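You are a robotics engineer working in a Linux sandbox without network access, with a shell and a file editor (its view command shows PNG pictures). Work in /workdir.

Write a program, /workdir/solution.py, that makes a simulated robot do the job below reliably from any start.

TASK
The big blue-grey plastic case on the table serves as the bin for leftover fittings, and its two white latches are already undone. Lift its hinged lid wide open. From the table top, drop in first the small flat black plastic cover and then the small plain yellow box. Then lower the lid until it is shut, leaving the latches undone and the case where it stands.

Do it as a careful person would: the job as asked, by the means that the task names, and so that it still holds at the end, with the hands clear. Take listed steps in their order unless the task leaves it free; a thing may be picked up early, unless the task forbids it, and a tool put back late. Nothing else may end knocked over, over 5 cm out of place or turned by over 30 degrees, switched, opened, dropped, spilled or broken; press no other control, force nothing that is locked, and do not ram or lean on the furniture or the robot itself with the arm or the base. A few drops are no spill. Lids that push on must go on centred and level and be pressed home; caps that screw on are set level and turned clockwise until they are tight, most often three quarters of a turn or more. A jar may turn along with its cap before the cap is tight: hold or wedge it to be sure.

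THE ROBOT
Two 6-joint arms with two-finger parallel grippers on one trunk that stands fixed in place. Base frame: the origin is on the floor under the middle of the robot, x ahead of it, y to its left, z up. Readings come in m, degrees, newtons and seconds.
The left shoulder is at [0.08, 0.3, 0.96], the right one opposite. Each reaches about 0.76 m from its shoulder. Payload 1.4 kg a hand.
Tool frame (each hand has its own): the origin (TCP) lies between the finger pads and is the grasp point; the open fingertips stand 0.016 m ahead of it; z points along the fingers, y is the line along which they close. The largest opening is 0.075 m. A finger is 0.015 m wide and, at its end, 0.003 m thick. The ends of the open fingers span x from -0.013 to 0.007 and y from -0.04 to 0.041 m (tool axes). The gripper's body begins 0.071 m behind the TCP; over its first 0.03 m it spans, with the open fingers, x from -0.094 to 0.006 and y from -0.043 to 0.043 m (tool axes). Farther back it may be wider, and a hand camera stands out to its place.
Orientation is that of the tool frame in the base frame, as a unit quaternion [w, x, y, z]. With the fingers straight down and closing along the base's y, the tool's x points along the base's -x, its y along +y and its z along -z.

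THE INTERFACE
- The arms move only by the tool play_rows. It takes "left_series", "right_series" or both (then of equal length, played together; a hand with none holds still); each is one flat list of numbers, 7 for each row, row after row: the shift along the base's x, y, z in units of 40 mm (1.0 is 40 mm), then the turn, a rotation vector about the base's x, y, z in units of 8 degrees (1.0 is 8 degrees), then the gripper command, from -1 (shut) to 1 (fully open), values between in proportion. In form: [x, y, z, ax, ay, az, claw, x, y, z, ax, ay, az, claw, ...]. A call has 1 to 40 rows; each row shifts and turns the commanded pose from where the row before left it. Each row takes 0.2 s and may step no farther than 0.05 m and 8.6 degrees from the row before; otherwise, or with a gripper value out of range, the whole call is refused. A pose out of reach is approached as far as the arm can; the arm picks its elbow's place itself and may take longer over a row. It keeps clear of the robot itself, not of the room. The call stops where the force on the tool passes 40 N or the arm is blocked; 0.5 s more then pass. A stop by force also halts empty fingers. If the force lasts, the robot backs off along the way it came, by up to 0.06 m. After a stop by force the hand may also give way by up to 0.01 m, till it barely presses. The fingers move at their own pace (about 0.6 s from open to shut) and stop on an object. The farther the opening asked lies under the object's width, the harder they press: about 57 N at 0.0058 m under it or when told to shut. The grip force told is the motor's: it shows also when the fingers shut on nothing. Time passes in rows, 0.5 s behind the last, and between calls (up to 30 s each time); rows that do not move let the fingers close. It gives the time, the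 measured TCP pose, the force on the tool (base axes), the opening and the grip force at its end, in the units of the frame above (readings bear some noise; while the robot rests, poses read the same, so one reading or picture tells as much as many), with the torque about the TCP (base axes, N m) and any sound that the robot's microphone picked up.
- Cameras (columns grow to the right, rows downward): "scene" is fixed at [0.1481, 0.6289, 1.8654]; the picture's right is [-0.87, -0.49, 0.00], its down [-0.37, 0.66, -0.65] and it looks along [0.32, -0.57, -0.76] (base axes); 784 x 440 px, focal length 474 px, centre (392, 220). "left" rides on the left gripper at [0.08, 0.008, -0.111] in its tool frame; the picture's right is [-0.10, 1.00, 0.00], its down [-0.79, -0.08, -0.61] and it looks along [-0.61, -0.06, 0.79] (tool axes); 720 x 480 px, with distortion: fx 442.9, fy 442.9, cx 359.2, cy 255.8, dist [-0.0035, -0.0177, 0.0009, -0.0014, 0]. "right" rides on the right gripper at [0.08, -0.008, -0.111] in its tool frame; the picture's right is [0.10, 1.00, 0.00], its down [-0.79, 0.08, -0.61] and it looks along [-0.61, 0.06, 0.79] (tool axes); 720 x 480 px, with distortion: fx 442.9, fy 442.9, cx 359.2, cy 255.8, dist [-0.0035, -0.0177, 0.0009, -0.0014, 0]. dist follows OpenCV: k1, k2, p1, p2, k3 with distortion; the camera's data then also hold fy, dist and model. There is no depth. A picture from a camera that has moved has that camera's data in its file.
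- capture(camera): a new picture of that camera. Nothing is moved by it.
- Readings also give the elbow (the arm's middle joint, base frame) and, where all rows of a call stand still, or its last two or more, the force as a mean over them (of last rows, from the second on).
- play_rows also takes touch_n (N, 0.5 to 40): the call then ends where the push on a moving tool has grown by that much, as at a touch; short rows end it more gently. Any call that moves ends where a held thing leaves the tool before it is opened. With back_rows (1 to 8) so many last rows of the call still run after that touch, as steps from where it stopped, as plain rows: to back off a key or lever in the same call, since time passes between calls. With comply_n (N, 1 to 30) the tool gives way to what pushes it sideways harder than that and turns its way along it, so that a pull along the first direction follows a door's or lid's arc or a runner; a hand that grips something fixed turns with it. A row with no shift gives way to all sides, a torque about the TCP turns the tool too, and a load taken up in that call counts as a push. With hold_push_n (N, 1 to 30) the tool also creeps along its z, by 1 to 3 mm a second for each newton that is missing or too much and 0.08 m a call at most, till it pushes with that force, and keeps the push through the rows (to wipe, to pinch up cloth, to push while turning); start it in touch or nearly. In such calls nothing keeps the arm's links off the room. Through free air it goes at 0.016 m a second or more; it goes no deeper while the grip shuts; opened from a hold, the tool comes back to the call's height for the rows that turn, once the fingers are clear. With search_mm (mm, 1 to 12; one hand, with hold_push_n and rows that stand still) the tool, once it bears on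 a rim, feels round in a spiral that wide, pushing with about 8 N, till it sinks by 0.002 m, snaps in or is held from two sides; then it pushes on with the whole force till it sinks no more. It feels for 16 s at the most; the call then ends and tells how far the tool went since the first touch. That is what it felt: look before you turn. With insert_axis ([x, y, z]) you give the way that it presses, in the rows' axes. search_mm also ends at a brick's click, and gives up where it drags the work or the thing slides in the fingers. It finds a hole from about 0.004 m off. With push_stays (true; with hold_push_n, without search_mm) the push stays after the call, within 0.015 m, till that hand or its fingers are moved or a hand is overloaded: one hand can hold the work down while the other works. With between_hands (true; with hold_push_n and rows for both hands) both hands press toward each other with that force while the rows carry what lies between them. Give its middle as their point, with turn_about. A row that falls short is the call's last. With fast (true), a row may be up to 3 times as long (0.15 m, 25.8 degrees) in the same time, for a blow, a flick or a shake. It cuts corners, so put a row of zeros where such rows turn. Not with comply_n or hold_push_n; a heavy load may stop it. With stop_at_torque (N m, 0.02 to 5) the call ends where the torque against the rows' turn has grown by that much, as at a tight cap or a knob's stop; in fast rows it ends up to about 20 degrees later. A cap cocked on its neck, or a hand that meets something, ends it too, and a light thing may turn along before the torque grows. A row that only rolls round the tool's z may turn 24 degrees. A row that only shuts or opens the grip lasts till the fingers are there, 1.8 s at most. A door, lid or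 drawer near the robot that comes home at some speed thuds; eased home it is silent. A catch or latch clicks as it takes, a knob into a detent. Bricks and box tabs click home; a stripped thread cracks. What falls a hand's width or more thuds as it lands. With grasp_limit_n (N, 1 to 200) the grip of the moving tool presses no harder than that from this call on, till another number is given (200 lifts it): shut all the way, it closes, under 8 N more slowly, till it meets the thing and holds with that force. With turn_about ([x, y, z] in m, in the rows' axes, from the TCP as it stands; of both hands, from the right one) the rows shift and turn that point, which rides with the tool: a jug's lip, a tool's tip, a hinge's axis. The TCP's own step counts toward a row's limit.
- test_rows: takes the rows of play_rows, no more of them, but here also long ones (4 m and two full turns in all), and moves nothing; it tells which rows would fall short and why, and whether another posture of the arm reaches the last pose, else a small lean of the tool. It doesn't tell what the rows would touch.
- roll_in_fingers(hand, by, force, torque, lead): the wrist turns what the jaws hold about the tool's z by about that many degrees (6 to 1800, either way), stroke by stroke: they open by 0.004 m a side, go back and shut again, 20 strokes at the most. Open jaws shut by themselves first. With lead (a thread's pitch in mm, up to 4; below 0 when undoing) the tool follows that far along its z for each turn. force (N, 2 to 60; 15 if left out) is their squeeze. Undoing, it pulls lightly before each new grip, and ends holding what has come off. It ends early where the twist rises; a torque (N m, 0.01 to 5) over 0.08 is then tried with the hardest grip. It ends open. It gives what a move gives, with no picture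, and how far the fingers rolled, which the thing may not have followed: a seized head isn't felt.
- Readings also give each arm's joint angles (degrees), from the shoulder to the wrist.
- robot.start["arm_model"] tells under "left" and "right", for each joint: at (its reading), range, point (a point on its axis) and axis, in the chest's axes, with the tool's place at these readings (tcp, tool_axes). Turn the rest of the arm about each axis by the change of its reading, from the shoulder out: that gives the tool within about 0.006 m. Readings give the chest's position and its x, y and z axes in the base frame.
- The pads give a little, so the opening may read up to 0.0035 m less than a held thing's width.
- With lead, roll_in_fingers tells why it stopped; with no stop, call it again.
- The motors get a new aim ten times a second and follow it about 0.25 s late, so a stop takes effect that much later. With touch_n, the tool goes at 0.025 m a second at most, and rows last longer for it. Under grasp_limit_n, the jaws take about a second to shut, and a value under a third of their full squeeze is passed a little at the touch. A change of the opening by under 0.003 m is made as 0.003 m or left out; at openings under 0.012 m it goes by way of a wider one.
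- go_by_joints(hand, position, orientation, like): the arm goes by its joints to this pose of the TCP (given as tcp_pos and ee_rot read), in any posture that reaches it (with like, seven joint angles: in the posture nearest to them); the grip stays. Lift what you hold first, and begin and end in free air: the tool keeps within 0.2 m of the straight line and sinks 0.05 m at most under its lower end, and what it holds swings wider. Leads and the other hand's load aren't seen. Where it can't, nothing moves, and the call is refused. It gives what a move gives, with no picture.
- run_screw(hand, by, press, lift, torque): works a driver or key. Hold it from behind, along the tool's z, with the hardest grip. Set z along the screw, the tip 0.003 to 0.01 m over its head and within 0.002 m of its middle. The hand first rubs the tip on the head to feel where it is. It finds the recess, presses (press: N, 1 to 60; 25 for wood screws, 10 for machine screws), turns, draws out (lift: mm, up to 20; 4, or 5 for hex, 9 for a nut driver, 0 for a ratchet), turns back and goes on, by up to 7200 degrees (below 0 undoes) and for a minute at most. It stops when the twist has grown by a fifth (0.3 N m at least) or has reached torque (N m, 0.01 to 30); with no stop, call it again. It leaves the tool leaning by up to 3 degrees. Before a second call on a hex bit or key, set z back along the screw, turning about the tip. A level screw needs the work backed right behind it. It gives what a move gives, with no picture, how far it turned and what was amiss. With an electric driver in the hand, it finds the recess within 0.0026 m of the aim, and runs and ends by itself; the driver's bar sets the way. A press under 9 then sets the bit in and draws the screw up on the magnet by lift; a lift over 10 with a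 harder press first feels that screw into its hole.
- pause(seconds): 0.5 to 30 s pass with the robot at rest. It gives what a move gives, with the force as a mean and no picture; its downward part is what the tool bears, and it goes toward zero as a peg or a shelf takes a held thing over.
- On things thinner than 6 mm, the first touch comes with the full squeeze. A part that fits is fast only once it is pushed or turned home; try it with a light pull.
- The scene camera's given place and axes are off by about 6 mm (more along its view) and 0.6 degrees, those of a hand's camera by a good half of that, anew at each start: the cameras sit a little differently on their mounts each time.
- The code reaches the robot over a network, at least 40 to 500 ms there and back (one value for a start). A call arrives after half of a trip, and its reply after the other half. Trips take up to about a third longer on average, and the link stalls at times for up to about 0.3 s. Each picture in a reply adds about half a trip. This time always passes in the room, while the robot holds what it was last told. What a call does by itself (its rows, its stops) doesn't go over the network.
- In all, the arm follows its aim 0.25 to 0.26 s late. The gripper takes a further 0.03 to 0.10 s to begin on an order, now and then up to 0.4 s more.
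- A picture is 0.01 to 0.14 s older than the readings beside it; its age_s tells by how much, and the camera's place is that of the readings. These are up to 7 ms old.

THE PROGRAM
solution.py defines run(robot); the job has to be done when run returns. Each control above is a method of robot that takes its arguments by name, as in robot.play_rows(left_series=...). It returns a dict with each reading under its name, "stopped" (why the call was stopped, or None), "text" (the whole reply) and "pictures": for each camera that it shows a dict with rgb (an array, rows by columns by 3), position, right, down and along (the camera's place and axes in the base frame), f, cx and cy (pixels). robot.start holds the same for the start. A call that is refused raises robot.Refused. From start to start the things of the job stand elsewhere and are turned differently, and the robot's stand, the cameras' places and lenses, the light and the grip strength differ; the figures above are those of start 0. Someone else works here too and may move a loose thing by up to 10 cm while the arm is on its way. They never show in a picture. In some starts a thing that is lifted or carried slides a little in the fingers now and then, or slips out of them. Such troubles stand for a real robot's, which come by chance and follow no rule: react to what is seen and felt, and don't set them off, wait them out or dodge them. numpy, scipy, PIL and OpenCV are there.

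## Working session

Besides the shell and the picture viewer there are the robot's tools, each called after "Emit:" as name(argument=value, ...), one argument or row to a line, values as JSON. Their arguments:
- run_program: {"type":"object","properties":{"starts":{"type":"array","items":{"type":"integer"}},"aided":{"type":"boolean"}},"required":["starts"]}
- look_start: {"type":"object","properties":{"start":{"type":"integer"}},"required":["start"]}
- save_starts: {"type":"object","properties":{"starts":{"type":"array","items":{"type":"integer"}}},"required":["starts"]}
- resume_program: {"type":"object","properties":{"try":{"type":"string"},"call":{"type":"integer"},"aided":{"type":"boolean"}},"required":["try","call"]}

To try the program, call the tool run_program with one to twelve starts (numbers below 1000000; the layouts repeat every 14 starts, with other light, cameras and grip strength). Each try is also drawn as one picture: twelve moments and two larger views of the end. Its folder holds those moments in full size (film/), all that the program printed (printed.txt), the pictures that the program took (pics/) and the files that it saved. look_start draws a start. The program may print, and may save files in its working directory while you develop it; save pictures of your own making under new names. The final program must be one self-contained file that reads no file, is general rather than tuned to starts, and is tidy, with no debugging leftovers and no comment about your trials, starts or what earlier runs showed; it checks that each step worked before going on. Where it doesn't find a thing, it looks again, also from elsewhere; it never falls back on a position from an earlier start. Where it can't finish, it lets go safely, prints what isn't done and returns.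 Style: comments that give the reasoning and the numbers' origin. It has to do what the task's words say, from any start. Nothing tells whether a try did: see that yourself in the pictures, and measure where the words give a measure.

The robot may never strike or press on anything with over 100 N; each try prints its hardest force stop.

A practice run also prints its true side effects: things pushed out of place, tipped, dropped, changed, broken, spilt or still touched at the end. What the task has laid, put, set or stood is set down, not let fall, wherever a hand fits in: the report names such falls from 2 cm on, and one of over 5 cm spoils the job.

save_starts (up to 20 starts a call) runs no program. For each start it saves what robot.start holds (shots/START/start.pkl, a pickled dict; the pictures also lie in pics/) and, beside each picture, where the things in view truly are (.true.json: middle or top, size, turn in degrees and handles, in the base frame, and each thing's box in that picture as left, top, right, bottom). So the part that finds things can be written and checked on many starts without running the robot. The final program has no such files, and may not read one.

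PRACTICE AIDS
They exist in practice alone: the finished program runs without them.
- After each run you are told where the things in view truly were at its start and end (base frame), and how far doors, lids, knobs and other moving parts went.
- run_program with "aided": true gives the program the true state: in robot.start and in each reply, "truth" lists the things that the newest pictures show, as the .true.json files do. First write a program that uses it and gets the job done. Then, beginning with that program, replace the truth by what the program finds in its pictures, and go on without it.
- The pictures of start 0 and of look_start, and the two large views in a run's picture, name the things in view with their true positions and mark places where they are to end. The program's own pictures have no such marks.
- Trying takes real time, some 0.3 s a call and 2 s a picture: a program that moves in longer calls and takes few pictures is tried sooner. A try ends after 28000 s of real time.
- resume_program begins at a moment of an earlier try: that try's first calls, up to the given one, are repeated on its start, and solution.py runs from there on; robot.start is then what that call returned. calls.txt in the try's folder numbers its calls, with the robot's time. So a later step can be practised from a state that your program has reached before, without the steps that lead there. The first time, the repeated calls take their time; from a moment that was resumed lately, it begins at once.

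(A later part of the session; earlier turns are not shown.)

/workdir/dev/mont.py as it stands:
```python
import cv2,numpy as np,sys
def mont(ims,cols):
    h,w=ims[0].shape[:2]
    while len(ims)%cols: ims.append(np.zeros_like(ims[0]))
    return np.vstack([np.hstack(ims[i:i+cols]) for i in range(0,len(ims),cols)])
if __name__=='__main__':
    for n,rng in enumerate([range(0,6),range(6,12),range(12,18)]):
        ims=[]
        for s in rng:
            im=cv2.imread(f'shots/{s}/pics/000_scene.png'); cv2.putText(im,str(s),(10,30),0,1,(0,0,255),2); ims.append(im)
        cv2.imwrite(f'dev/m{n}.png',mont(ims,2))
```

View /workdir/dev/z.png

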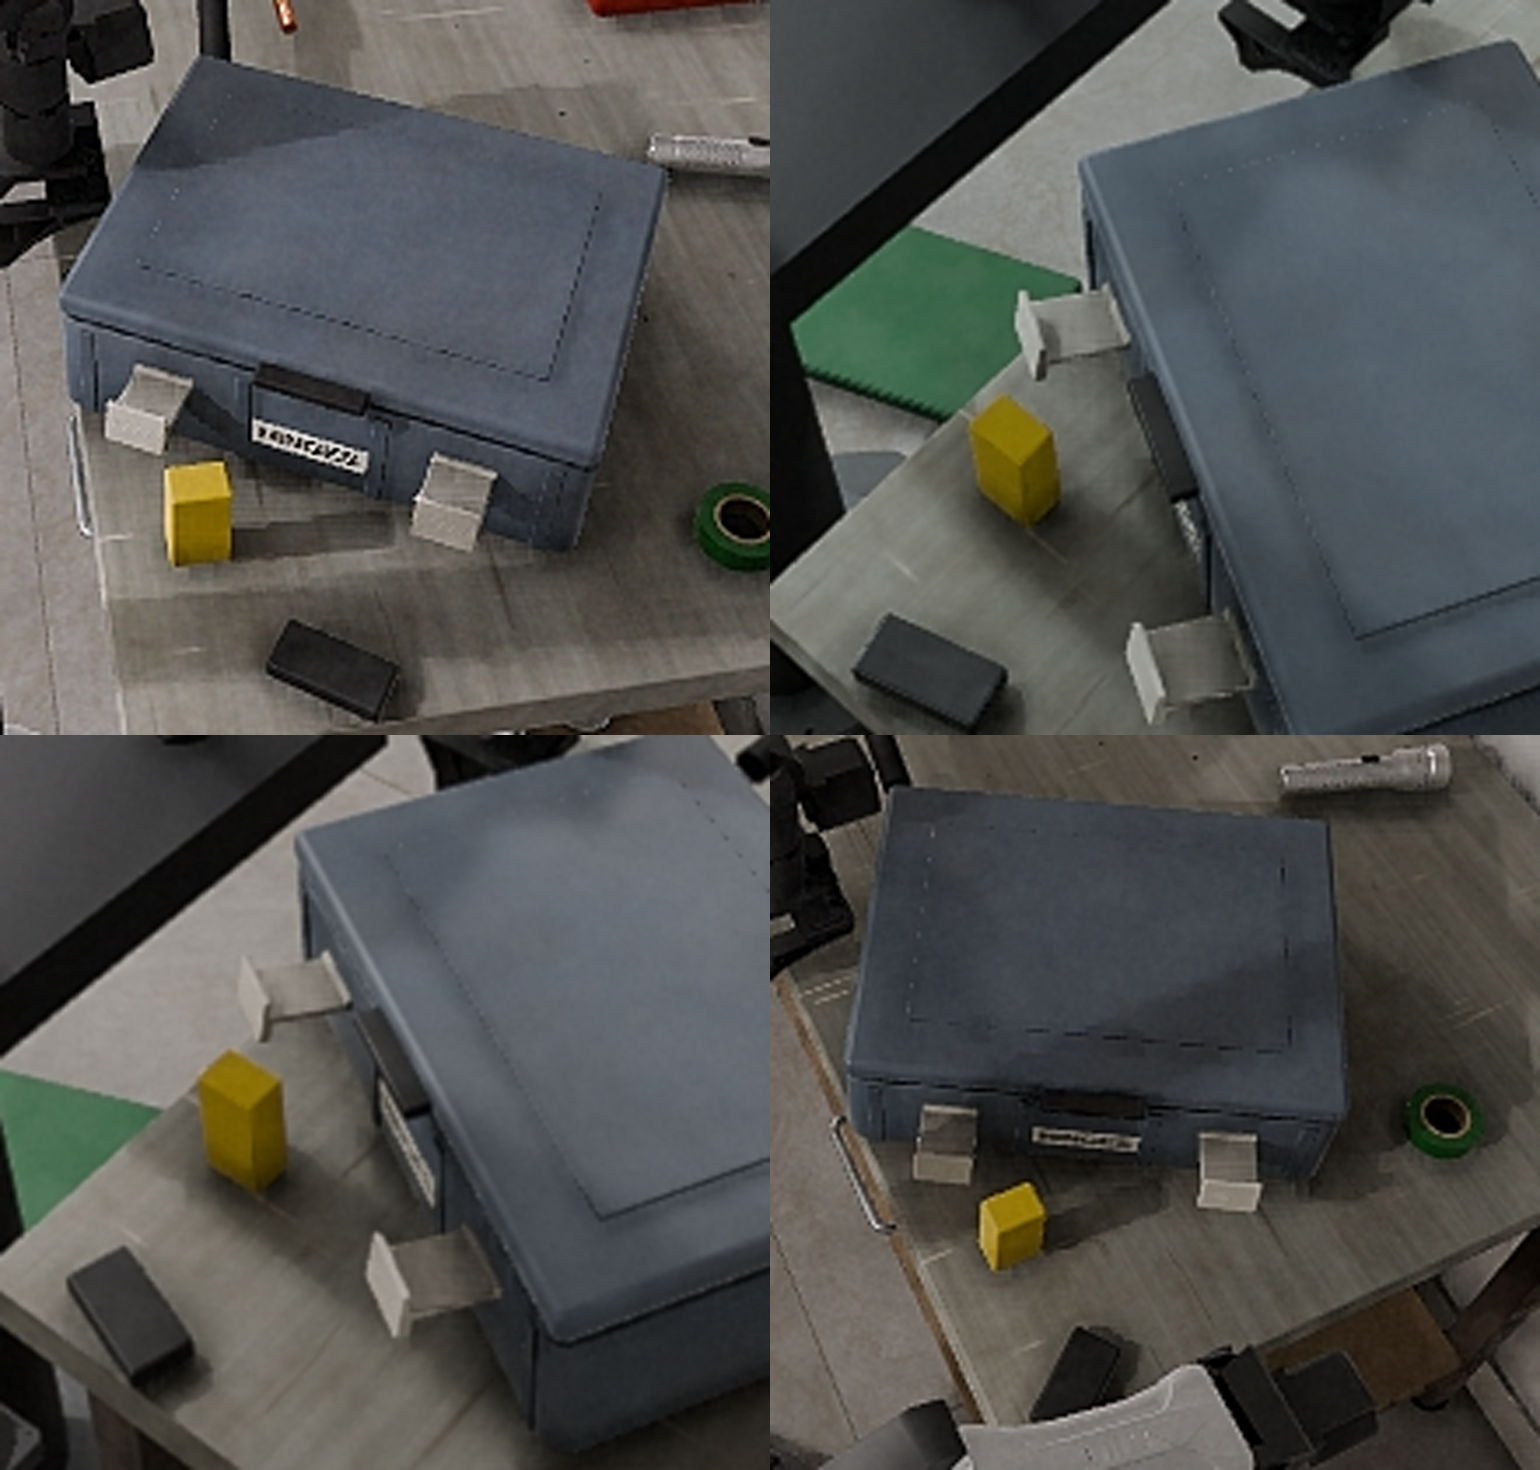

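```bash
cd /workdir; cat > dev/kin.py <<'E'
import numpy as np, pickle
from scipy.spatial.transform import Rotation as Rot
def rot(axis,deg):
    axis=np.asarray(axis,float); return Rot.from_rotvec(axis/np.linalg.norm(axis)*np.radians(deg)).as_matrix()
def fk_model(m,q):
    R=np.eye(3); t=np.zeros(3)
    for i in range(7):
        a=np.array(m['axis'][i])
        if not a.any(): continue
        p=np.array(m['point'][i]); r=rot(a,q[i]-m['at'][i])
        t=t+R@(p-r@p); R=R@r
    return R@np.array(m['tcp'])+t+[0,0,.96], R@np.array(m['tool_axes']).T
LIM=np.array([[-148,173],[-88,118],[2,175],[-88,88],[2,178],[-118,118]],float)
L1,L2,L3,L4,OFF=0.264,0.2522,0.074,0.1663,0.0442
def ik(hand,p,R):
    """returns q(6), slack of reach"""
    s=1 if hand=='left' else -1
    W=p-L4*R[:,2]-OFF*R[:,0]-np.array([0.06,0.3*s,0.96])
    az=np.arctan2(W[1],W[0]); r=np.hypot(W[0],W[1])-0.02
    Rl=rot([0,0,1],-np.degrees(az))@R
    z=Rl[:,2]
    pitch=np.arctan2(z[0],z[2])  # from up
    side=np.arcsin(np.clip(z[1],-1,1))
    if pitch<-np.pi/2+1.0: pitch+=2*np.pi
    a=r-L3*np.sin(pitch); b=W[2]-L3*np.cos(pitch)
    d=np.hypot(a,b)
    c=(d*d-L1*L1-L2*L2)/(2*L1*L2)
    e=np.arccos(np.clip(c,-1,1))
    sh=np.arctan2(a,b)-np.arctan2(L2*np.sin(e),L1+L2*np.cos(e))
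    B=rot([0,1,0],np.degrees(pitch))@rot([1,0,0],-np.degrees(side))
    M=B.T@Rl
    roll=np.arctan2(M[1,0],M[0,0])
    return np.degrees([az,sh,e,pitch-sh-e,side,roll]), L1+L2-d
if __name__=='__main__':
    d=pickle.load(open('shots/0/start.pkl','rb'))
    rng=np.random.default_rng(0)
    np.set_printoptions(precision=2,suppress=True)
    for h in ['left','right']:
        m=d['arm_model'][h]
        for k in range(4):
            q=np.array(m['at'])+(rng.uniform(-30,30,7) if k else 0); q[2]=0
            p,R=fk_model(m,q); print(h,q[[0,1,3,4,5,6]],*ik(h,p,R))
E
python3 dev/kin.py
```

```text
left [  0.32   7.76 117.98  54.3   89.75  -0.18] [ -0.33   7.81 104.17  68.06  -0.25   0.17] 0.19885081135400046
left [  8.54  -6.05  88.97  73.1  114.52   6.22] [-8.54 -6.   75.14 86.87 24.52 -6.22] 0.10698611712414435
left [ 14.09  10.38 136.93  24.46 111.19 -28.16] [-14.11  10.42 123.12  38.23  21.2   28.14] 0.2701595226077776
left [ 14.1  -11.7  120.47  42.28  85.11 -28.48] [-14.13 -11.66 106.66  56.05  -4.87  28.46] 0.2077672714557421
right [ 0.11 26.8  93.35 60.07 89.89 -0.22] [ 0.11 26.85 79.52 73.84  0.12 -0.22] 0.11932100097017234
right [-22.43  37.04 100.27  53.09 119.72  28.63] [-22.45  37.08  86.45  66.86 -29.72  28.62] 0.13998412360558504
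right [ 11.24  35.83  86.69  38.18 103.18   1.3 ] [ 11.24  35.88  72.84  51.97 -13.17   1.3 ] 0.10075559605840928
right [-11.28  25.95 119.39  51.54  94.18 -10.91] [-11.27  26.01 105.58  65.29  -4.18 -10.9 ] 0.2038934056963289
```

```bash
cd /workdir; cat > dev/lib.py <<'E'
import numpy as np, pickle, time
from scipy.spatial.transform import Rotation as Rot
np.set_printoptions(precision=4,suppress=True,linewidth=160)
def rot(axis,deg):
    axis=np.asarray(axis,float); return Rot.from_rotvec(axis/np.linalg.norm(axis)*np.radians(deg)).as_matrix()
def qmat(q): return Rot.from_quat([q[1],q[2],q[3],q[0]]).as_matrix()
DOWN=np.diag([-1.,1,-1])
def tool(az,tilt,roll):
    """fingers lean by tilt from straight down toward azimuth az, rolled about tool z"""
    return rot([0,0,1],az)@rot([0,1,0],-tilt)@DOWN@rot([0,0,1],roll)
class Bot:
    def __init__(s,robot):
        s.r=robot; s.last=robot.start; s.grip={'left':1.,'right':1.}; s.log=[]
    def pose(s,h): return np.array(s.last[h+'_tcp_pos']),qmat(s.last[h+'_ee_rot'])
    def take(s,rep):
        s.last={**s.last,**rep}; return rep
    def rows(s,h,path,grip=None,step=0.03,turn=7,hold=0):
        p,R=s.pose(h); out=[]
        if grip is not None: s.grip[h]=grip
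        for p2,R2 in path:
            d=np.array(p2)-p; w=Rot.from_matrix(R2@R.T).as_rotvec(degrees=True)
            n=int(max(1,np.ceil(np.linalg.norm(d)/step),np.ceil(np.linalg.norm(w)/turn)))
            out+=[[*(d/n/0.04),*(w/n/8),s.grip[h]]]*n; p,R=np.array(p2),R2
        out+=[[0,0,0,0,0,0,s.grip[h]]]*hold
        return out
    def play(s,h,rows,**kw):
        for i in range(0,len(rows),40):
            rep=s.take(s.r.play_rows(**{h+'_series':[float(x) for r in rows[i:i+40] for x in r]},**kw))
            if rep['stopped']: print('STOP',rep['stopped']); break
        return rep
    def move(s,h,path,grip=None,step=0.03,turn=7,hold=0,**kw):
        rep=s.play(h,s.rows(h,path,grip,step,turn,hold),**kw)
        p,R=s.pose(h); p2,R2=path[-1]
        print(h,'t=%.1f'%rep['clock'],'at',p,'err mm',np.round((p-p2)*1e3,1),'deg',np.round(Rot.from_matrix(R@R2.T).as_rotvec(degrees=True),1),'F',rep[h+'_wrist_force'],'w',rep[h+'_width'],'q',rep[h+'_joint angles'])
        return rep
    def shot(s,cam):
        rep=s.take(s.r.capture(camera=cam)); s.log.append((cam,rep)); return rep['pictures'][cam]
    def save(s,name='log.pkl'): pickle.dump(s.log,open(name,'wb'))
E
cat > solution.py <<'E'
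exec(open('/workdir/dev/lib.py').read())
def run(robot):
    b=Bot(robot)
    print([k for k in robot.start]); 
    for h in ['left','right']:
        p,R=b.pose(h); rep=b.move(h,[(p+[0,0,0.22],R)])
    print(rep['text']); print(list(rep['pictures']))
    rep=b.play('right',[[0,0,0,0,0,0,1]]*3); print(b.pose('right')[0])
    rep=b.play('right',[[0,0,0,0,0,0,1]]*3); print(b.pose('right')[0])
    for k in range(4):
        rep=b.play('right',[[0,0,0.1,0,0,0,1]]); print(b.pose('right')[0])
    b.shot('scene')
    b.move('right',[([0.36,-0.16,1.10],tool(40,0,0))]); b.shot('right')
    b.move('right',[([0.40,-0.09,1.06],tool(60,0,0))]); b.shot('right')
    b.move('right',[([0.42,-0.09,1.06],tool(60,25,0))]); b.shot('right')
    b.move('left',[([0.33,0.15,1.10],tool(-30,0,0))]); b.shot('left')
    b.move('left',[([0.27,0.15,1.10],tool(-55,40,0))]); b.shot('left'); b.shot('scene')
    print(b.log[-1][1]['text'])
    b.save()
E
```

```text
(no output)
```

Emit:
run_program(
  starts=[8],
  aided=true,
)

```text
start 8: the program ran to its end; ended at 19 s after 20 calls; force stops 0; side effects: none; picture: runs/002_start8/film.png
truly, at the start (base frame, m): hinge case lid middle [0.57, 0.159, 0.994], turned to -0.0 degrees (shut 0.0, open 100.0); stay cover middle [0.453, -0.125, 0.888], turned 15.0 degrees; hinge case middle [0.57, 0.16, 0.93], turned -30.0 degrees; bit box middle [0.41, -0.01, 0.919], turned -180.0 degrees; hinge case right latch middle [0.574, -0.053, 0.952], turned to 80.0 degrees (shut 0.0, open 80.0); pipe bender lever middle [0.532, 0.592, 0.945], turned to 0.0 degrees (shut 0.0, open 100.0); hinge case left latch middle [0.384, 0.057, 0.952], turned to 80.0 degrees (shut 0.0, open 80.0); socket parts drawer middle [0.524, 0.157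, 0.749], slid to 0.0 (shut 0.0, open 0.372); last length of the pipe in the bender middle [0.58, 0.574, 0.92], turned to 0.0 degrees (shut 0.0, open 30.0); breakers drawer middle [0.524, 0.612, 0.749], slid to 0.0 (shut 0.0, open 0.372); fourth length of the pipe in the bender middle [0.58, 0.658, 0.92], turned to 0.0 degrees (shut 0.0, open 23.0); small wall unit middle [0.41, -0.68, 0.725], turned -90.0 degrees; third length of the pipe in the bender middle [0.58, 0.681, 0.92], turned to 0.0 degrees (shut 0.0, open 23.0); pipe bender roller middle [0.556, 0.71, 0.92], turned to 0.0 degrees (shut 0.0, open 360.0); second length of the pipe in the bender middle [0.58, 0.705, 0.92], turned to 0.0 degrees (shut 0.0, open 23.0)
truly, at the end (base frame, m): hinge case lid middle [0.57, 0.159, 0.994], turned to -0.0 degrees (shut 0.0, open 100.0); stay cover middle [0.453, -0.125, 0.888], turned 15.0 degrees; hinge case middle [0.57, 0.16, 0.93], turned -30.0 degrees; bit box middle [0.41, -0.01, 0.919], turned -180.0 degrees; hinge case left latch middle [0.384, 0.057, 0.952], turned to 80.0 degrees (shut 0.0, open 80.0); hinge case right latch middle [0.574, -0.053, 0.952], turned to 80.0 degrees (shut 0.0, open 80.0); cup hinge middle [0.419, 0.146, 0.895], turned -29.0 degrees; cup hinge middle [0.464, 0.224, 0.895], turned -28.0 degrees; hinge plate middle [0.673, 0.158, 0.889], turned -30.0 degrees; insulating tape middle [0.79, -0.06, 0.889], turned -90.0 degrees; socket parts drawer middle [0.524, 0.157, 0.749], slid to 0.0 (shut 0.0, open 0.372)
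truly, parts that move: hinge case lid turns from 0 (shut) to 100 (open) degrees: -0 at the start, -0 to -0 on the way, -0 at the end; hinge case right latch turns from 0 (shut) to 80 (open) degrees: 80 at the start, 80 to 80 on the way, 80 at the end; pipe bender lever turns from 0 (shut) to 100 (open) degrees: 0 at the start, 0 to 0 on the way, 0 at the end; hinge case left latch turns from 0 (shut) to 80 (open) degrees: 80 at the start, 80 to 80 on the way, 80 at the end; socket parts drawer slides from 0 (shut) to 372 (open) mm: 0 at the start, 0 to 0 on the way, 0 at the end; last length of the pipe in the bender turns from 0 (shut) to 30 (open) degrees: 0 at the start, 0 to 0 on the way, 0 at the end; breakers drawer slides from 0 (shut) to 372 (open) mm: 0 at the start, 0 to 0 on the way, 0 at the end; fourth length of the pipe in the bender turns from 0 (shut) to 23 (open) degrees: 0 at the start, 0 to 0 on the way, 0 at the end
orque', 'left_width', 'left_finger_force', 'left_joint angles', 'left_elbow', 'right_tcp_pos', 'right_ee_rot', 'right_wrist_force', 'right_torque', 'right_width', 'right_finger_force', 'right_joint angles', 'right_elbow', 'chest position', 'chest axes', 'truth', 'pictures', 'arm_model']
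left t=1.8 at [0.2913 0.3773 1.0343] err mm [ -1.4  -0.9 -70.7] deg [-0.  -0.1 -0. ] F [-1.8, -1.4, -2.0] w 0.0749 q [-15.4, 3.8, 0.0, 88.2, 87.6, 90.5, -15.8]
right t=3.5 at [ 0.3967 -0.2969  1.0099] err mm [ -1.1   0.9 -94.6] deg [ 0.  -0.2  0.1] F [-3.4, -0.5, -1.7] w 0.0749 q [0.4, 25.1, 0.0, 66.9, 87.5, 89.8, -0.1]
clock: 3.5
left_tcp_pos: [0.2914, 0.3773, 1.0343]
left_ee_rot: [0.002, 0.004, 1.0, 0.004]
left_wrist_force: [-1.9, -0.8, -2.0]
left_torque: [-0.01, -0.02, 0.03]
left_width: 0.0749
left_finger_force: 0.1
left_joint angles: [-15.4, 3.8, 0.0, 88.2, 87.6, 90.5, -15.8]
left_elbow: [0.096, 0.3099, 1.2231]
right_tcp_pos: [0.3967, -0.2969, 1.0099]
right_ee_rot: [0.004, -0.005, 1.0, 0.002]
right_wrist_force: [-3.4, -0.5, -1.7]
right_torque: [0.01, -0.03, 0.0]
right_width: 0.0749
right_finger_force: 0.1
right_joint angles: [0.4, 25.1, 0.0, 66.9, 87.5, 89.8, -0.1]
right_elbow: [0.1921, -0.2991, 1.1989]
right hand out of reach, approached as far as the arm can: row 5 (row 5: joint 4 at its end (1 is at the shoulder); short by 0.011 m and 0.0 degrees)
right joints allow a turn about the tool's z of: [120.0, -120.0]
chest position: [-0.0001, -0.0001, 0.96]
chest axes: [[1.0, 0.0, 0.0], [0.0, 1.0, 0.0], [0.0, 0.0, 1.0]]
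[]
[ 0.3968 -0.2976  1.0098]
[ 0.3969 -0.2976  1.0098]
[ 0.3968 -0.2975  1.0101]
[ 0.3967 -0.2976  1.0101]
[ 0.3959 -0.2975  1.0104]
[ 0.396  -0.2975  1.0105]
right t=10.7 at [ 0.3942 -0.2913  1.0158] err mm [  34.2 -131.3  -84.2] deg [  0.5  -1.2 -37.9] F [4.1, -0.2, 1.8] w 0.0749 q [1.5, 23.8, 0.0, 67.3, 87.6, 89.8, -0.6]
right t=11.8 at [ 0.3932 -0.28    1.0159] err mm [  -6.8 -190.   -44.1] deg [  0.8  -0.9 -54.5] F [5.0, -0.7, 0.7] w 0.0749 q [3.6, 23.8, 0.0, 67.3, 87.7, 89.8, -1.9]
right t=14.5 at [ 0.4162 -0.0925  1.0644] err mm [-3.8 -2.5  4.4] deg [ 0.3 -0.3 -0.4] F [-9.0, -5.2, -7.9] w 0.0749 q [27.9, 23.6, 0.0, 56.7, 77.6, 77.0, -29.2]
left t=15.6 at [0.2937 0.3695 1.0347] err mm [-36.3 219.5 -65.3] deg [ 0.4 -0.5 28.6] F [-1.4, 0.4, -0.5] w 0.0749 q [-13.6, 3.8, 0.0, 88.2, 87.6, 90.4, -15.0]
left t=18.6 at [0.27   0.1502 1.1011] err mm [0.  0.2 1.1] deg [0.2 0.  0.2] F [3.7, 0.4, 4.4] w 0.0749 q [28.4, -22.1, 0.0, 99.6, 65.8, 73.6, -21.0]
taken
```

```bash
cd /workdir; ls runs/002_start8 runs/002_start8/pics runs/002_start8/film; cat runs/002_start8/calls.txt | cut -c1-200 | head -30; python3 - <<'E'
import cv2,glob,sys
sys.path.insert(0,'dev')
from mont import mont
fs=sorted(glob.glob('runs/002_start8/pics/*.png')); print(fs)
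E
```

```text
runs/002_start8:
calls.txt
film
film.png
log.pkl
pics
printed.txt
solution.py

runs/002_start8/film:
00_0s.png
01_0s.png
02_6s.png
03_6s.png
04_10s.png
05_10s.png
06_16s.png
07_16s.png
08_19s.png
09_19s.png
10_19s.png
11_19s.png

runs/002_start8/pics:
000_left.json
000_left.png
000_right.json
000_right.png
000_scene.json
000_scene.png
010_scene.json
010_scene.png
012_right.json
012_right.png
014_right.json
014_right.png
016_right.json
016_right.png
019_left.json
019_left.png
021_left.json
021_left.png
022_scene.json
022_scene.png
1 1.8 s play_rows
2 3.5 s play_rows
3 4.8 s play_rows
4 6.0 s play_rows
5 6.9 s play_rows
6 7.8 s play_rows
7 8.7 s play_rows
8 9.5 s play_rows
9 9.7 s capture
10 10.7 s play_rows
11 10.8 s capture
12 11.8 s play_rows
13 11.9 s capture
14 14.5 s play_rows
15 14.7 s capture
16 15.6 s play_rows
17 15.8 s capture
18 18.6 s play_rows
19 18.7 s capture
20 19.0 s capture
['runs/002_start8/pics/000_left.png', 'runs/002_start8/pics/000_right.png', 'runs/002_start8/pics/000_scene.png', 'runs/002_start8/pics/010_scene.png', 'runs/002_start8/pics/012_right.png', 'runs/002_start8/pics/014_right.png', 'runs/002_start8/pics/016_right.png', 'runs/002_start8/pics/019_left.png', 'runs/002_start8/pics/021_left.png', 'runs/002_start8/pics/022_scene.png']
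```

```bash
cd /workdir; cat > dev/show.py <<'E'
import cv2,sys,numpy as np
sys.path.insert(0,'/workdir/dev')
from mont import mont
# show.py cols scale files...
cols=int(sys.argv[1]); sc=float(sys.argv[2]); ims=[]
for f in sys.argv[3:]:
    im=cv2.imread(f); c=np.zeros((480,784,3),np.uint8)
    if im.shape[0]>480 or im.shape[1]>784:
        k=min(480/im.shape[0],784/im.shape[1]); im=cv2.resize(im,None,fx=k,fy=k,interpolation=cv2.INTER_AREA)
    c[:im.shape[0],:im.shape[1]]=im[:480,:784]
    c=cv2.resize(c,None,fx=sc,fy=sc,interpolation=cv2.INTER_AREA if sc<1 else cv2.INTER_CUBIC)
    cv2.putText(c,'/'.join(f.split('/')[-3:]).replace('/pics','').replace('/film',''),(4,14),0,0.45,(0,255,255),1); ims.append(c)
cv2.imwrite('/workdir/dev/z.png',mont(ims,cols))
E
python3 dev/show.py 2 1 runs/002_start8/pics/{016_right,021_left,022_scene,014_right}.png
```

```text
(no output)
```

View /workdir/dev/z.png

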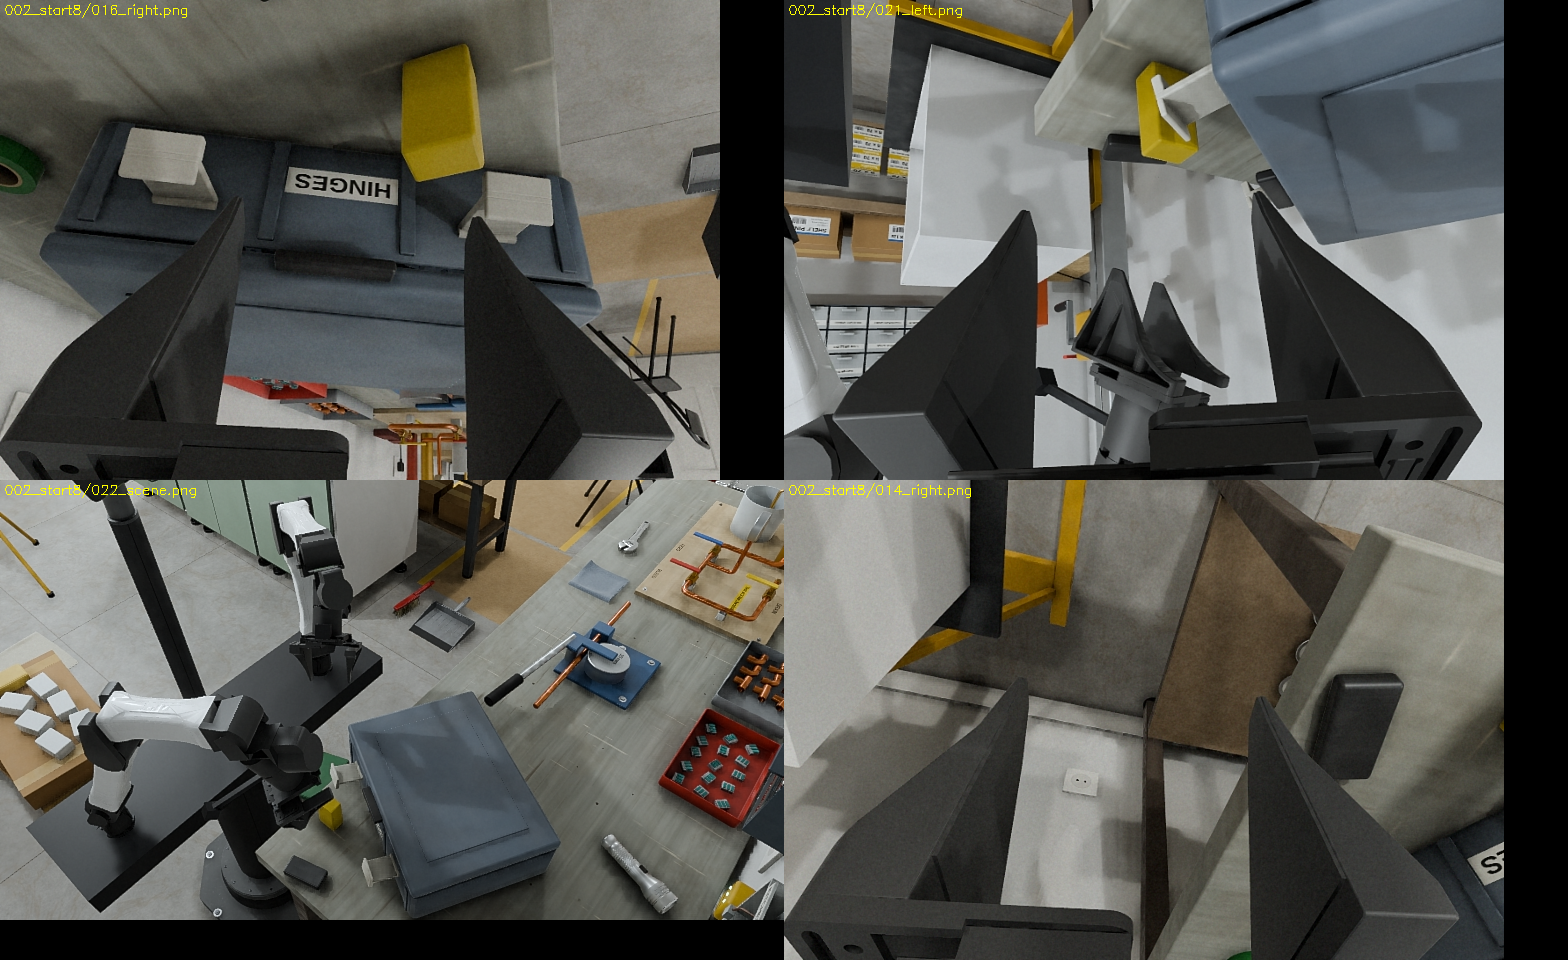

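```bash
cd /workdir; cat > dev/zoom.py <<'E'
import cv2,sys,numpy as np
# zoom.py file x0 y0 x1 y1 scale [gamma]
f=sys.argv[1]; x0,y0,x1,y1=map(int,sys.argv[2:6]); k=float(sys.argv[6]); g=float(sys.argv[7]) if len(sys.argv)>7 else 1
im=cv2.imread(f)[y0:y1,x0:x1]; im=(255*(im/255.)**g).astype(np.uint8)
im=cv2.resize(im,None,fx=k,fy=k,interpolation=cv2.INTER_CUBIC)
st=20 if k>3 else 50
for x in range((x0//st+1)*st,x1,st):
    X=int((x-x0+.5)*k); cv2.line(im,(X,0),(X,8),(0,255,255),1); cv2.putText(im,str(x),(X-12,20),0,.4,(0,255,255),1)
for y in range((y0//st+1)*st,y1,st):
    Y=int((y-y0+.5)*k); cv2.line(im,(0,Y),(8,Y),(0,255,255),1); cv2.putText(im,str(y),(10,Y+4),0,.4,(0,255,255),1)
cv2.imwrite('/workdir/dev/z.png',im)
E
python3 dev/zoom.py runs/002_start8/pics/016_right.png 20 20 620 400 2.5 0.65
```

```text
(no output)
```

View /workdir/dev/z.png

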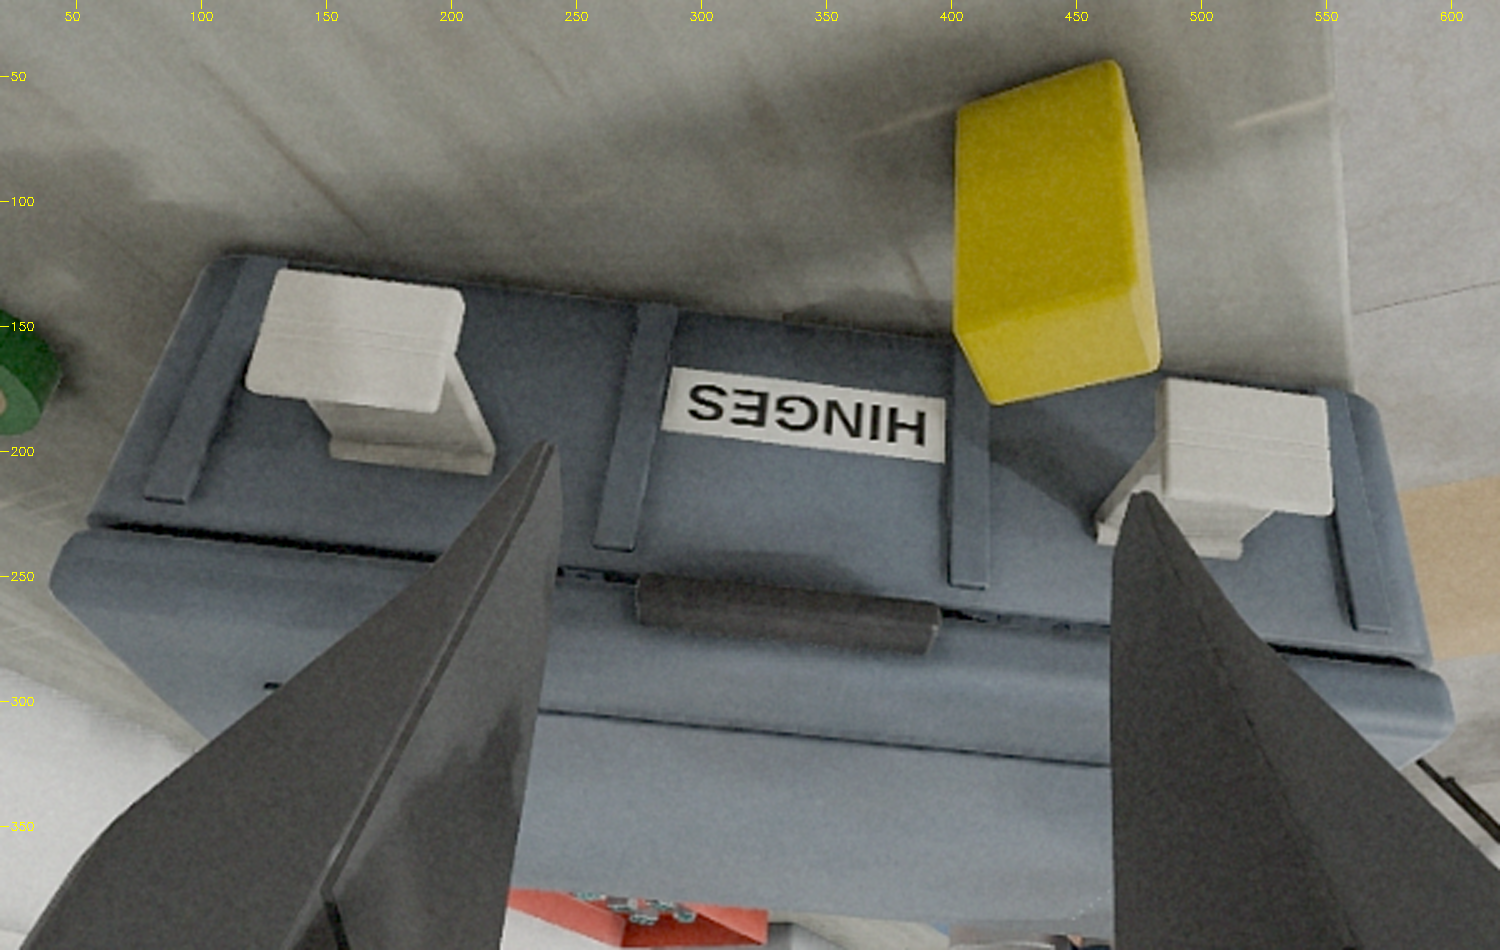

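```bash
cd /workdir; cat > dev/pnp1.py <<'E'
import numpy as np,json,cv2
from scipy.optimize import least_squares
from scipy.spatial.transform import Rotation as Rot
np.set_printoptions(precision=4,suppress=True)
c=json.load(open('runs/002_start8/pics/016_right.json'))
C=np.array(c['position']); R=np.array([c['right'],c['down'],c['along']]).T
u=np.array([np.cos(np.radians(-30)),np.sin(np.radians(-30)),0]); v=np.array([-u[1],u[0],0]); O=np.array([.57,.16,0])
W=lambda a,b,z:O+a*u+b*v+[0,0,z]
z2=lambda X,Y:np.array([20+X/2.5-.5,20+Y/2.5-.5])
pts=[((0.431,-0.025,0.88),(958,105)),((0.389,-0.025,0.88),(1118,58)),((0.431,-0.025,0.958),(953,330)),((0.389,-0.025,.958),(1135,282)),((0.431,0.005,0.958),(992,406)),((0.389,0.005,0.958),(1161,368)),
(W(.195,-.145,.88),(210,252)),(W(.195,-.145,.98),(85,522)),(W(-.195,-.145,.88),(1368,392)),(W(-.195,-.145,.98),(1435,662))]
P=np.array([p for p,_ in pts],float); U=np.array([z2(*q) for _,q in pts])
def proj(P,C,R):
    q=(P-C)@R; return q[:,:2]/q[:,2:]*c['f']+[c['cx'],c['cy']]
def f(x): return (proj(P,C+x[:3],Rot.from_rotvec(x[3:]).as_matrix()@R)-U).ravel()
print(f(np.zeros(6)).reshape(-1,2).round(1))
s=least_squares(f,np.zeros(6)); print(s.x[:3],np.degrees(s.x[3:])); print(s.fun.reshape(-1,2).round(1))
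C2=C+s.x[:3]; R2=Rot.from_rotvec(s.x[3:]).as_matrix()@R
def onv(X,Y,b):
    p=z2(X,Y); d=R2@np.array([(p[0]-c['cx'])/c['f'],(p[1]-c['cy'])/c['f'],1]); t=(b-(C2-O)@v)/(d@v); Q=C2+t*d-O; return np.array([Q@u,Q@v,Q[2]])
print('label',[onv(*p,-.146) for p in [(673,366),(945,398),(944,462),(661,430)]])
print('ribs',[onv(*p,-.148) for p in [(594,546),(632,550),(950,585),(987,588),(144,497),(186,501),(1355,628),(1390,632)]])
for b in [-.16,-.165,-.17]: print('tab',b,[onv(*p,b) for p in [(636,573),(941,603),(636,600),(941,632)]])
print('tab root',[onv(*p,-.147) for p in [(640,625),(929,655)]])
print('lid',[onv(*p,-.147) for p in [(72,530),(48,582),(1445,672),(1456,722)]])
for b in [-.19,-.2]: print('latch',b,[onv(*p,b) for p in [(280,268),(464,290),(440,414),(244,390),(1166,378),(1328,398),(1334,516),(1166,498)]])
print('latch root',[onv(*p,-.15) for p in [(330,458),(494,475),(1096,543),(1241,559)]])
E
python3 dev/pnp1.py; python3 - <<'E'
import pickle
L=pickle.load(open('/workdir/runs/002_start8/log.pkl','rb'))
seen={}
for cam,rep in L:
    for t in rep['truth'] if isinstance(rep['truth'],list) else rep['truth'].get('things',[]):
        seen[t['name']]=t
for k,t in seen.items(): print({a:b for a,b in t.items() if a!='box'})
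print(L[-1][1].keys())
E
```

```text
[[ -6.4 -23. ]
 [ -4.2 -29.2]
 [ -5.2 -18.7]
 [ -1.6 -21.4]
 [ -3.  -17.1]
 [ -0.3 -19.6]
 [ -9.4 -14.7]
 [ -6.1 -13.2]
 [ 14.6 -25.8]
 [ 13.3 -25.2]]
[ 0.0101 -0.0083  0.0118] [-3.1939  1.5342  2.3045]
[[-1.9  4.1]
 [-3.1  2.2]
 [ 0.9  0.2]
 [ 1.2  0.5]
 [ 0.   1.2]
 [-0.2  1. ]
 [-1.4 -0.5]
 [-1.  -4.4]
 [ 3.1  0.2]
 [ 2.8 -5.7]]
label [array([ 0.0448, -0.146 ,  0.9058]), array([-0.0426, -0.146 ,  0.9059]), array([-0.0422, -0.146 ,  0.9318]), array([ 0.0453, -0.146 ,  0.9316])]
ribs [array([ 0.0583, -0.148 ,  0.9764]), array([ 0.0477, -0.148 ,  0.9765]), array([-0.0435, -0.148 ,  0.9774]), array([-0.0544, -0.148 ,  0.9771]), array([ 0.1795, -0.148 ,  0.9754]), array([ 0.1685, -0.148 ,  0.9753]), array([-0.1662, -0.148 ,  0.978 ]), array([-0.1772, -0.148 ,  0.9782])]
tab -0.16 [array([ 0.0441, -0.16  ,  0.9909]), array([-0.0384, -0.16  ,  0.9907]), array([ 0.043 , -0.16  ,  0.9991]), array([-0.0384, -0.16  ,  0.9997])]
tab -0.165 [array([ 0.0435, -0.165 ,  0.9938]), array([-0.0374, -0.165 ,  0.9937]), array([ 0.0424, -0.165 ,  1.0018]), array([-0.0374, -0.165 ,  1.0025])]
tab -0.17 [array([ 0.0429, -0.17  ,  0.9967]), array([-0.0364, -0.17  ,  0.9966]), array([ 0.0418, -0.17  ,  1.0046]), array([-0.0364, -0.17  ,  1.0052])]
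tab root [array([ 0.0423, -0.147 ,  0.9995]), array([-0.0376, -0.147 ,  1.0002])]
lid [array([ 0.194 , -0.147 ,  0.9874]), array([ 0.1938, -0.147 ,  1.0035]), array([-0.1925, -0.147 ,  0.9894]), array([-0.1919, -0.147 ,  1.0055])]
latch -0.19 [array([ 0.1454, -0.19  ,  0.9262]), array([ 0.0977, -0.19  ,  0.9262]), array([ 0.0945, -0.19  ,  0.9684]), array([ 0.1418, -0.19  ,  0.9677]), array([-0.0972, -0.19  ,  0.9274]), array([-0.1453, -0.19  ,  0.9276]), array([-0.1392, -0.19  ,  0.9694]), array([-0.0927, -0.19  ,  0.9696])]
latch -0.2 [array([ 0.1395, -0.2   ,  0.9357]), array([ 0.094 , -0.2   ,  0.9356]), array([ 0.091, -0.2  ,  0.976]), array([ 0.1361, -0.2   ,  0.9754]), array([-0.0924, -0.2   ,  0.9369]), array([-0.1384, -0.2   ,  0.9371]), array([-0.1325, -0.2   ,  0.977 ]), array([-0.0881, -0.2   ,  0.9771])]
latch root [array([ 0.1348, -0.15  ,  0.9575]), array([ 0.0894, -0.15  ,  0.9574]), array([-0.0876, -0.15  ,  0.9588]), array([-0.1327, -0.15  ,  0.959 ])]
{'name': 'hinge case lid', 'centre': [0.57, 0.159, 0.994], 'handles': [[0.492, 0.025, 0.993]], 'moves': 'turns', 'axis': [-0.87, 0.5, 0.0], 'pivot': [0.644, 0.288, 0.981], 'now': -0.0, 'shut_open': [0.0, 100.0]}
{'name': 'stay cover', 'centre': [0.453, -0.125, 0.888], 'size': [0.08, 0.04, 0.016], 'yaw': 15.0, 'tilt': 0, 'foot_top_z': [0.88, 0.896]}
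{'name': 'hinge case', 'centre': [0.57, 0.16, 0.93], 'size': [0.39, 0.29, 0.1], 'yaw': -30.0, 'tilt': 0, 'foot_top_z': [0.88, 0.98]}
{'name': 'bit box', 'centre': [0.41, -0.01, 0.919], 'size': [0.042, 0.03, 0.078], 'yaw': -180.0, 'tilt': 0, 'foot_top_z': [0.88, 0.958]}
{'name': 'hinge case right latch', 'centre': [0.574, -0.053, 0.952], 'handles': [[0.565, -0.068, 0.945]], 'moves': 'turns', 'axis': [0.87, -0.5, 0.0], 'pivot': [0.594, -0.019, 0.954], 'now': 80.0, 'shut_open': [0.0, 80.0]}
{'name': 'pipe bender lever', 'centre': [0.532, 0.592, 0.945], 'handles': [[0.505, 0.475, 0.945]], 'moves': 'turns', 'axis': [0.0, 0.0, 1.0], 'pivot': [0.64, 0.74, 0.94], 'now': 0.0, 'shut_open': [0.0, 100.0]}
{'name': 'hinge case left latch', 'centre': [0.384, 0.057, 0.952], 'handles': [[0.375, 0.042, 0.945]], 'moves': 'turns', 'axis': [0.87, -0.5, 0.0], 'pivot': [0.403, 0.091, 0.954], 'now': 80.0, 'shut_open': [0.0, 80.0]}
{'name': 'last length of the pipe in the bender', 'centre': [0.58, 0.574, 0.92], 'moves': 'turns', 'axis': [0.0, 0.0, 1.0], 'pivot': [0.58, 0.646, 0.92], 'now': 0.0, 'shut_open': [0.0, 30.0]}
{'name': 'fourth length of the pipe in the bender', 'centre': [0.58, 0.658, 0.92], 'moves': 'turns', 'axis': [0.0, 0.0, 1.0], 'pivot': [0.58, 0.669, 0.92], 'now': 0.0, 'shut_open': [0.0, 23.0]}
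{'name': 'socket parts drawer', 'centre': [0.524, 0.157, 0.749], 'handles': [[0.338, 0.157, 0.752]], 'moves': 'slides', 'axis': [-1.0, 0.0, 0.0], 'now': 0.0, 'shut_open': [0.0, 0.372]}
{'name': 'third length of the pipe in the bender', 'centre': [0.58, 0.681, 0.92], 'moves': 'turns', 'axis': [0.0, 0.0, 1.0], 'pivot': [0.58, 0.693, 0.92], 'now': 0.0, 'shut_open': [0.0, 23.0]}
{'name': 'breakers drawer', 'centre': [0.524, 0.612, 0.749], 'handles': [[0.338, 0.612, 0.752]], 'moves': 'slides', 'axis': [-1.0, 0.0, 0.0], 'now': 0.0, 'shut_open': [0.0, 0.372]}
{'name': 'pipe bender roller', 'centre': [0.556, 0.71, 0.92], 'moves': 'turns', 'axis': [0.0, 0.0, 1.0], 'pivot': [0.556, 0.71, 0.92], 'now': 0.0, 'shut_open': [0.0, 360.0]}
{'name': 'cup hinge', 'centre': [0.464, 0.224, 0.895], 'size': [0.096, 0.062, 0.02], 'yaw': -28.0, 'tilt': 0, 'foot_top_z': [0.885, 0.905]}
{'name': 'hinge plate', 'centre': [0.673, 0.158, 0.889], 'size': [0.046, 0.052, 0.009], 'yaw': -30.0, 'tilt': 0, 'foot_top_z': [0.885, 0.894]}
{'name': 'insulating tape', 'centre': [0.79, -0.06, 0.889], 'size': [0.062, 0.062, 0.019], 'yaw': -90.0, 'tilt': 0, 'foot_top_z': [0.88, 0.899]}
dict_keys(['stopped', 'text', 'taken', 'truth', 'pictures'])
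```

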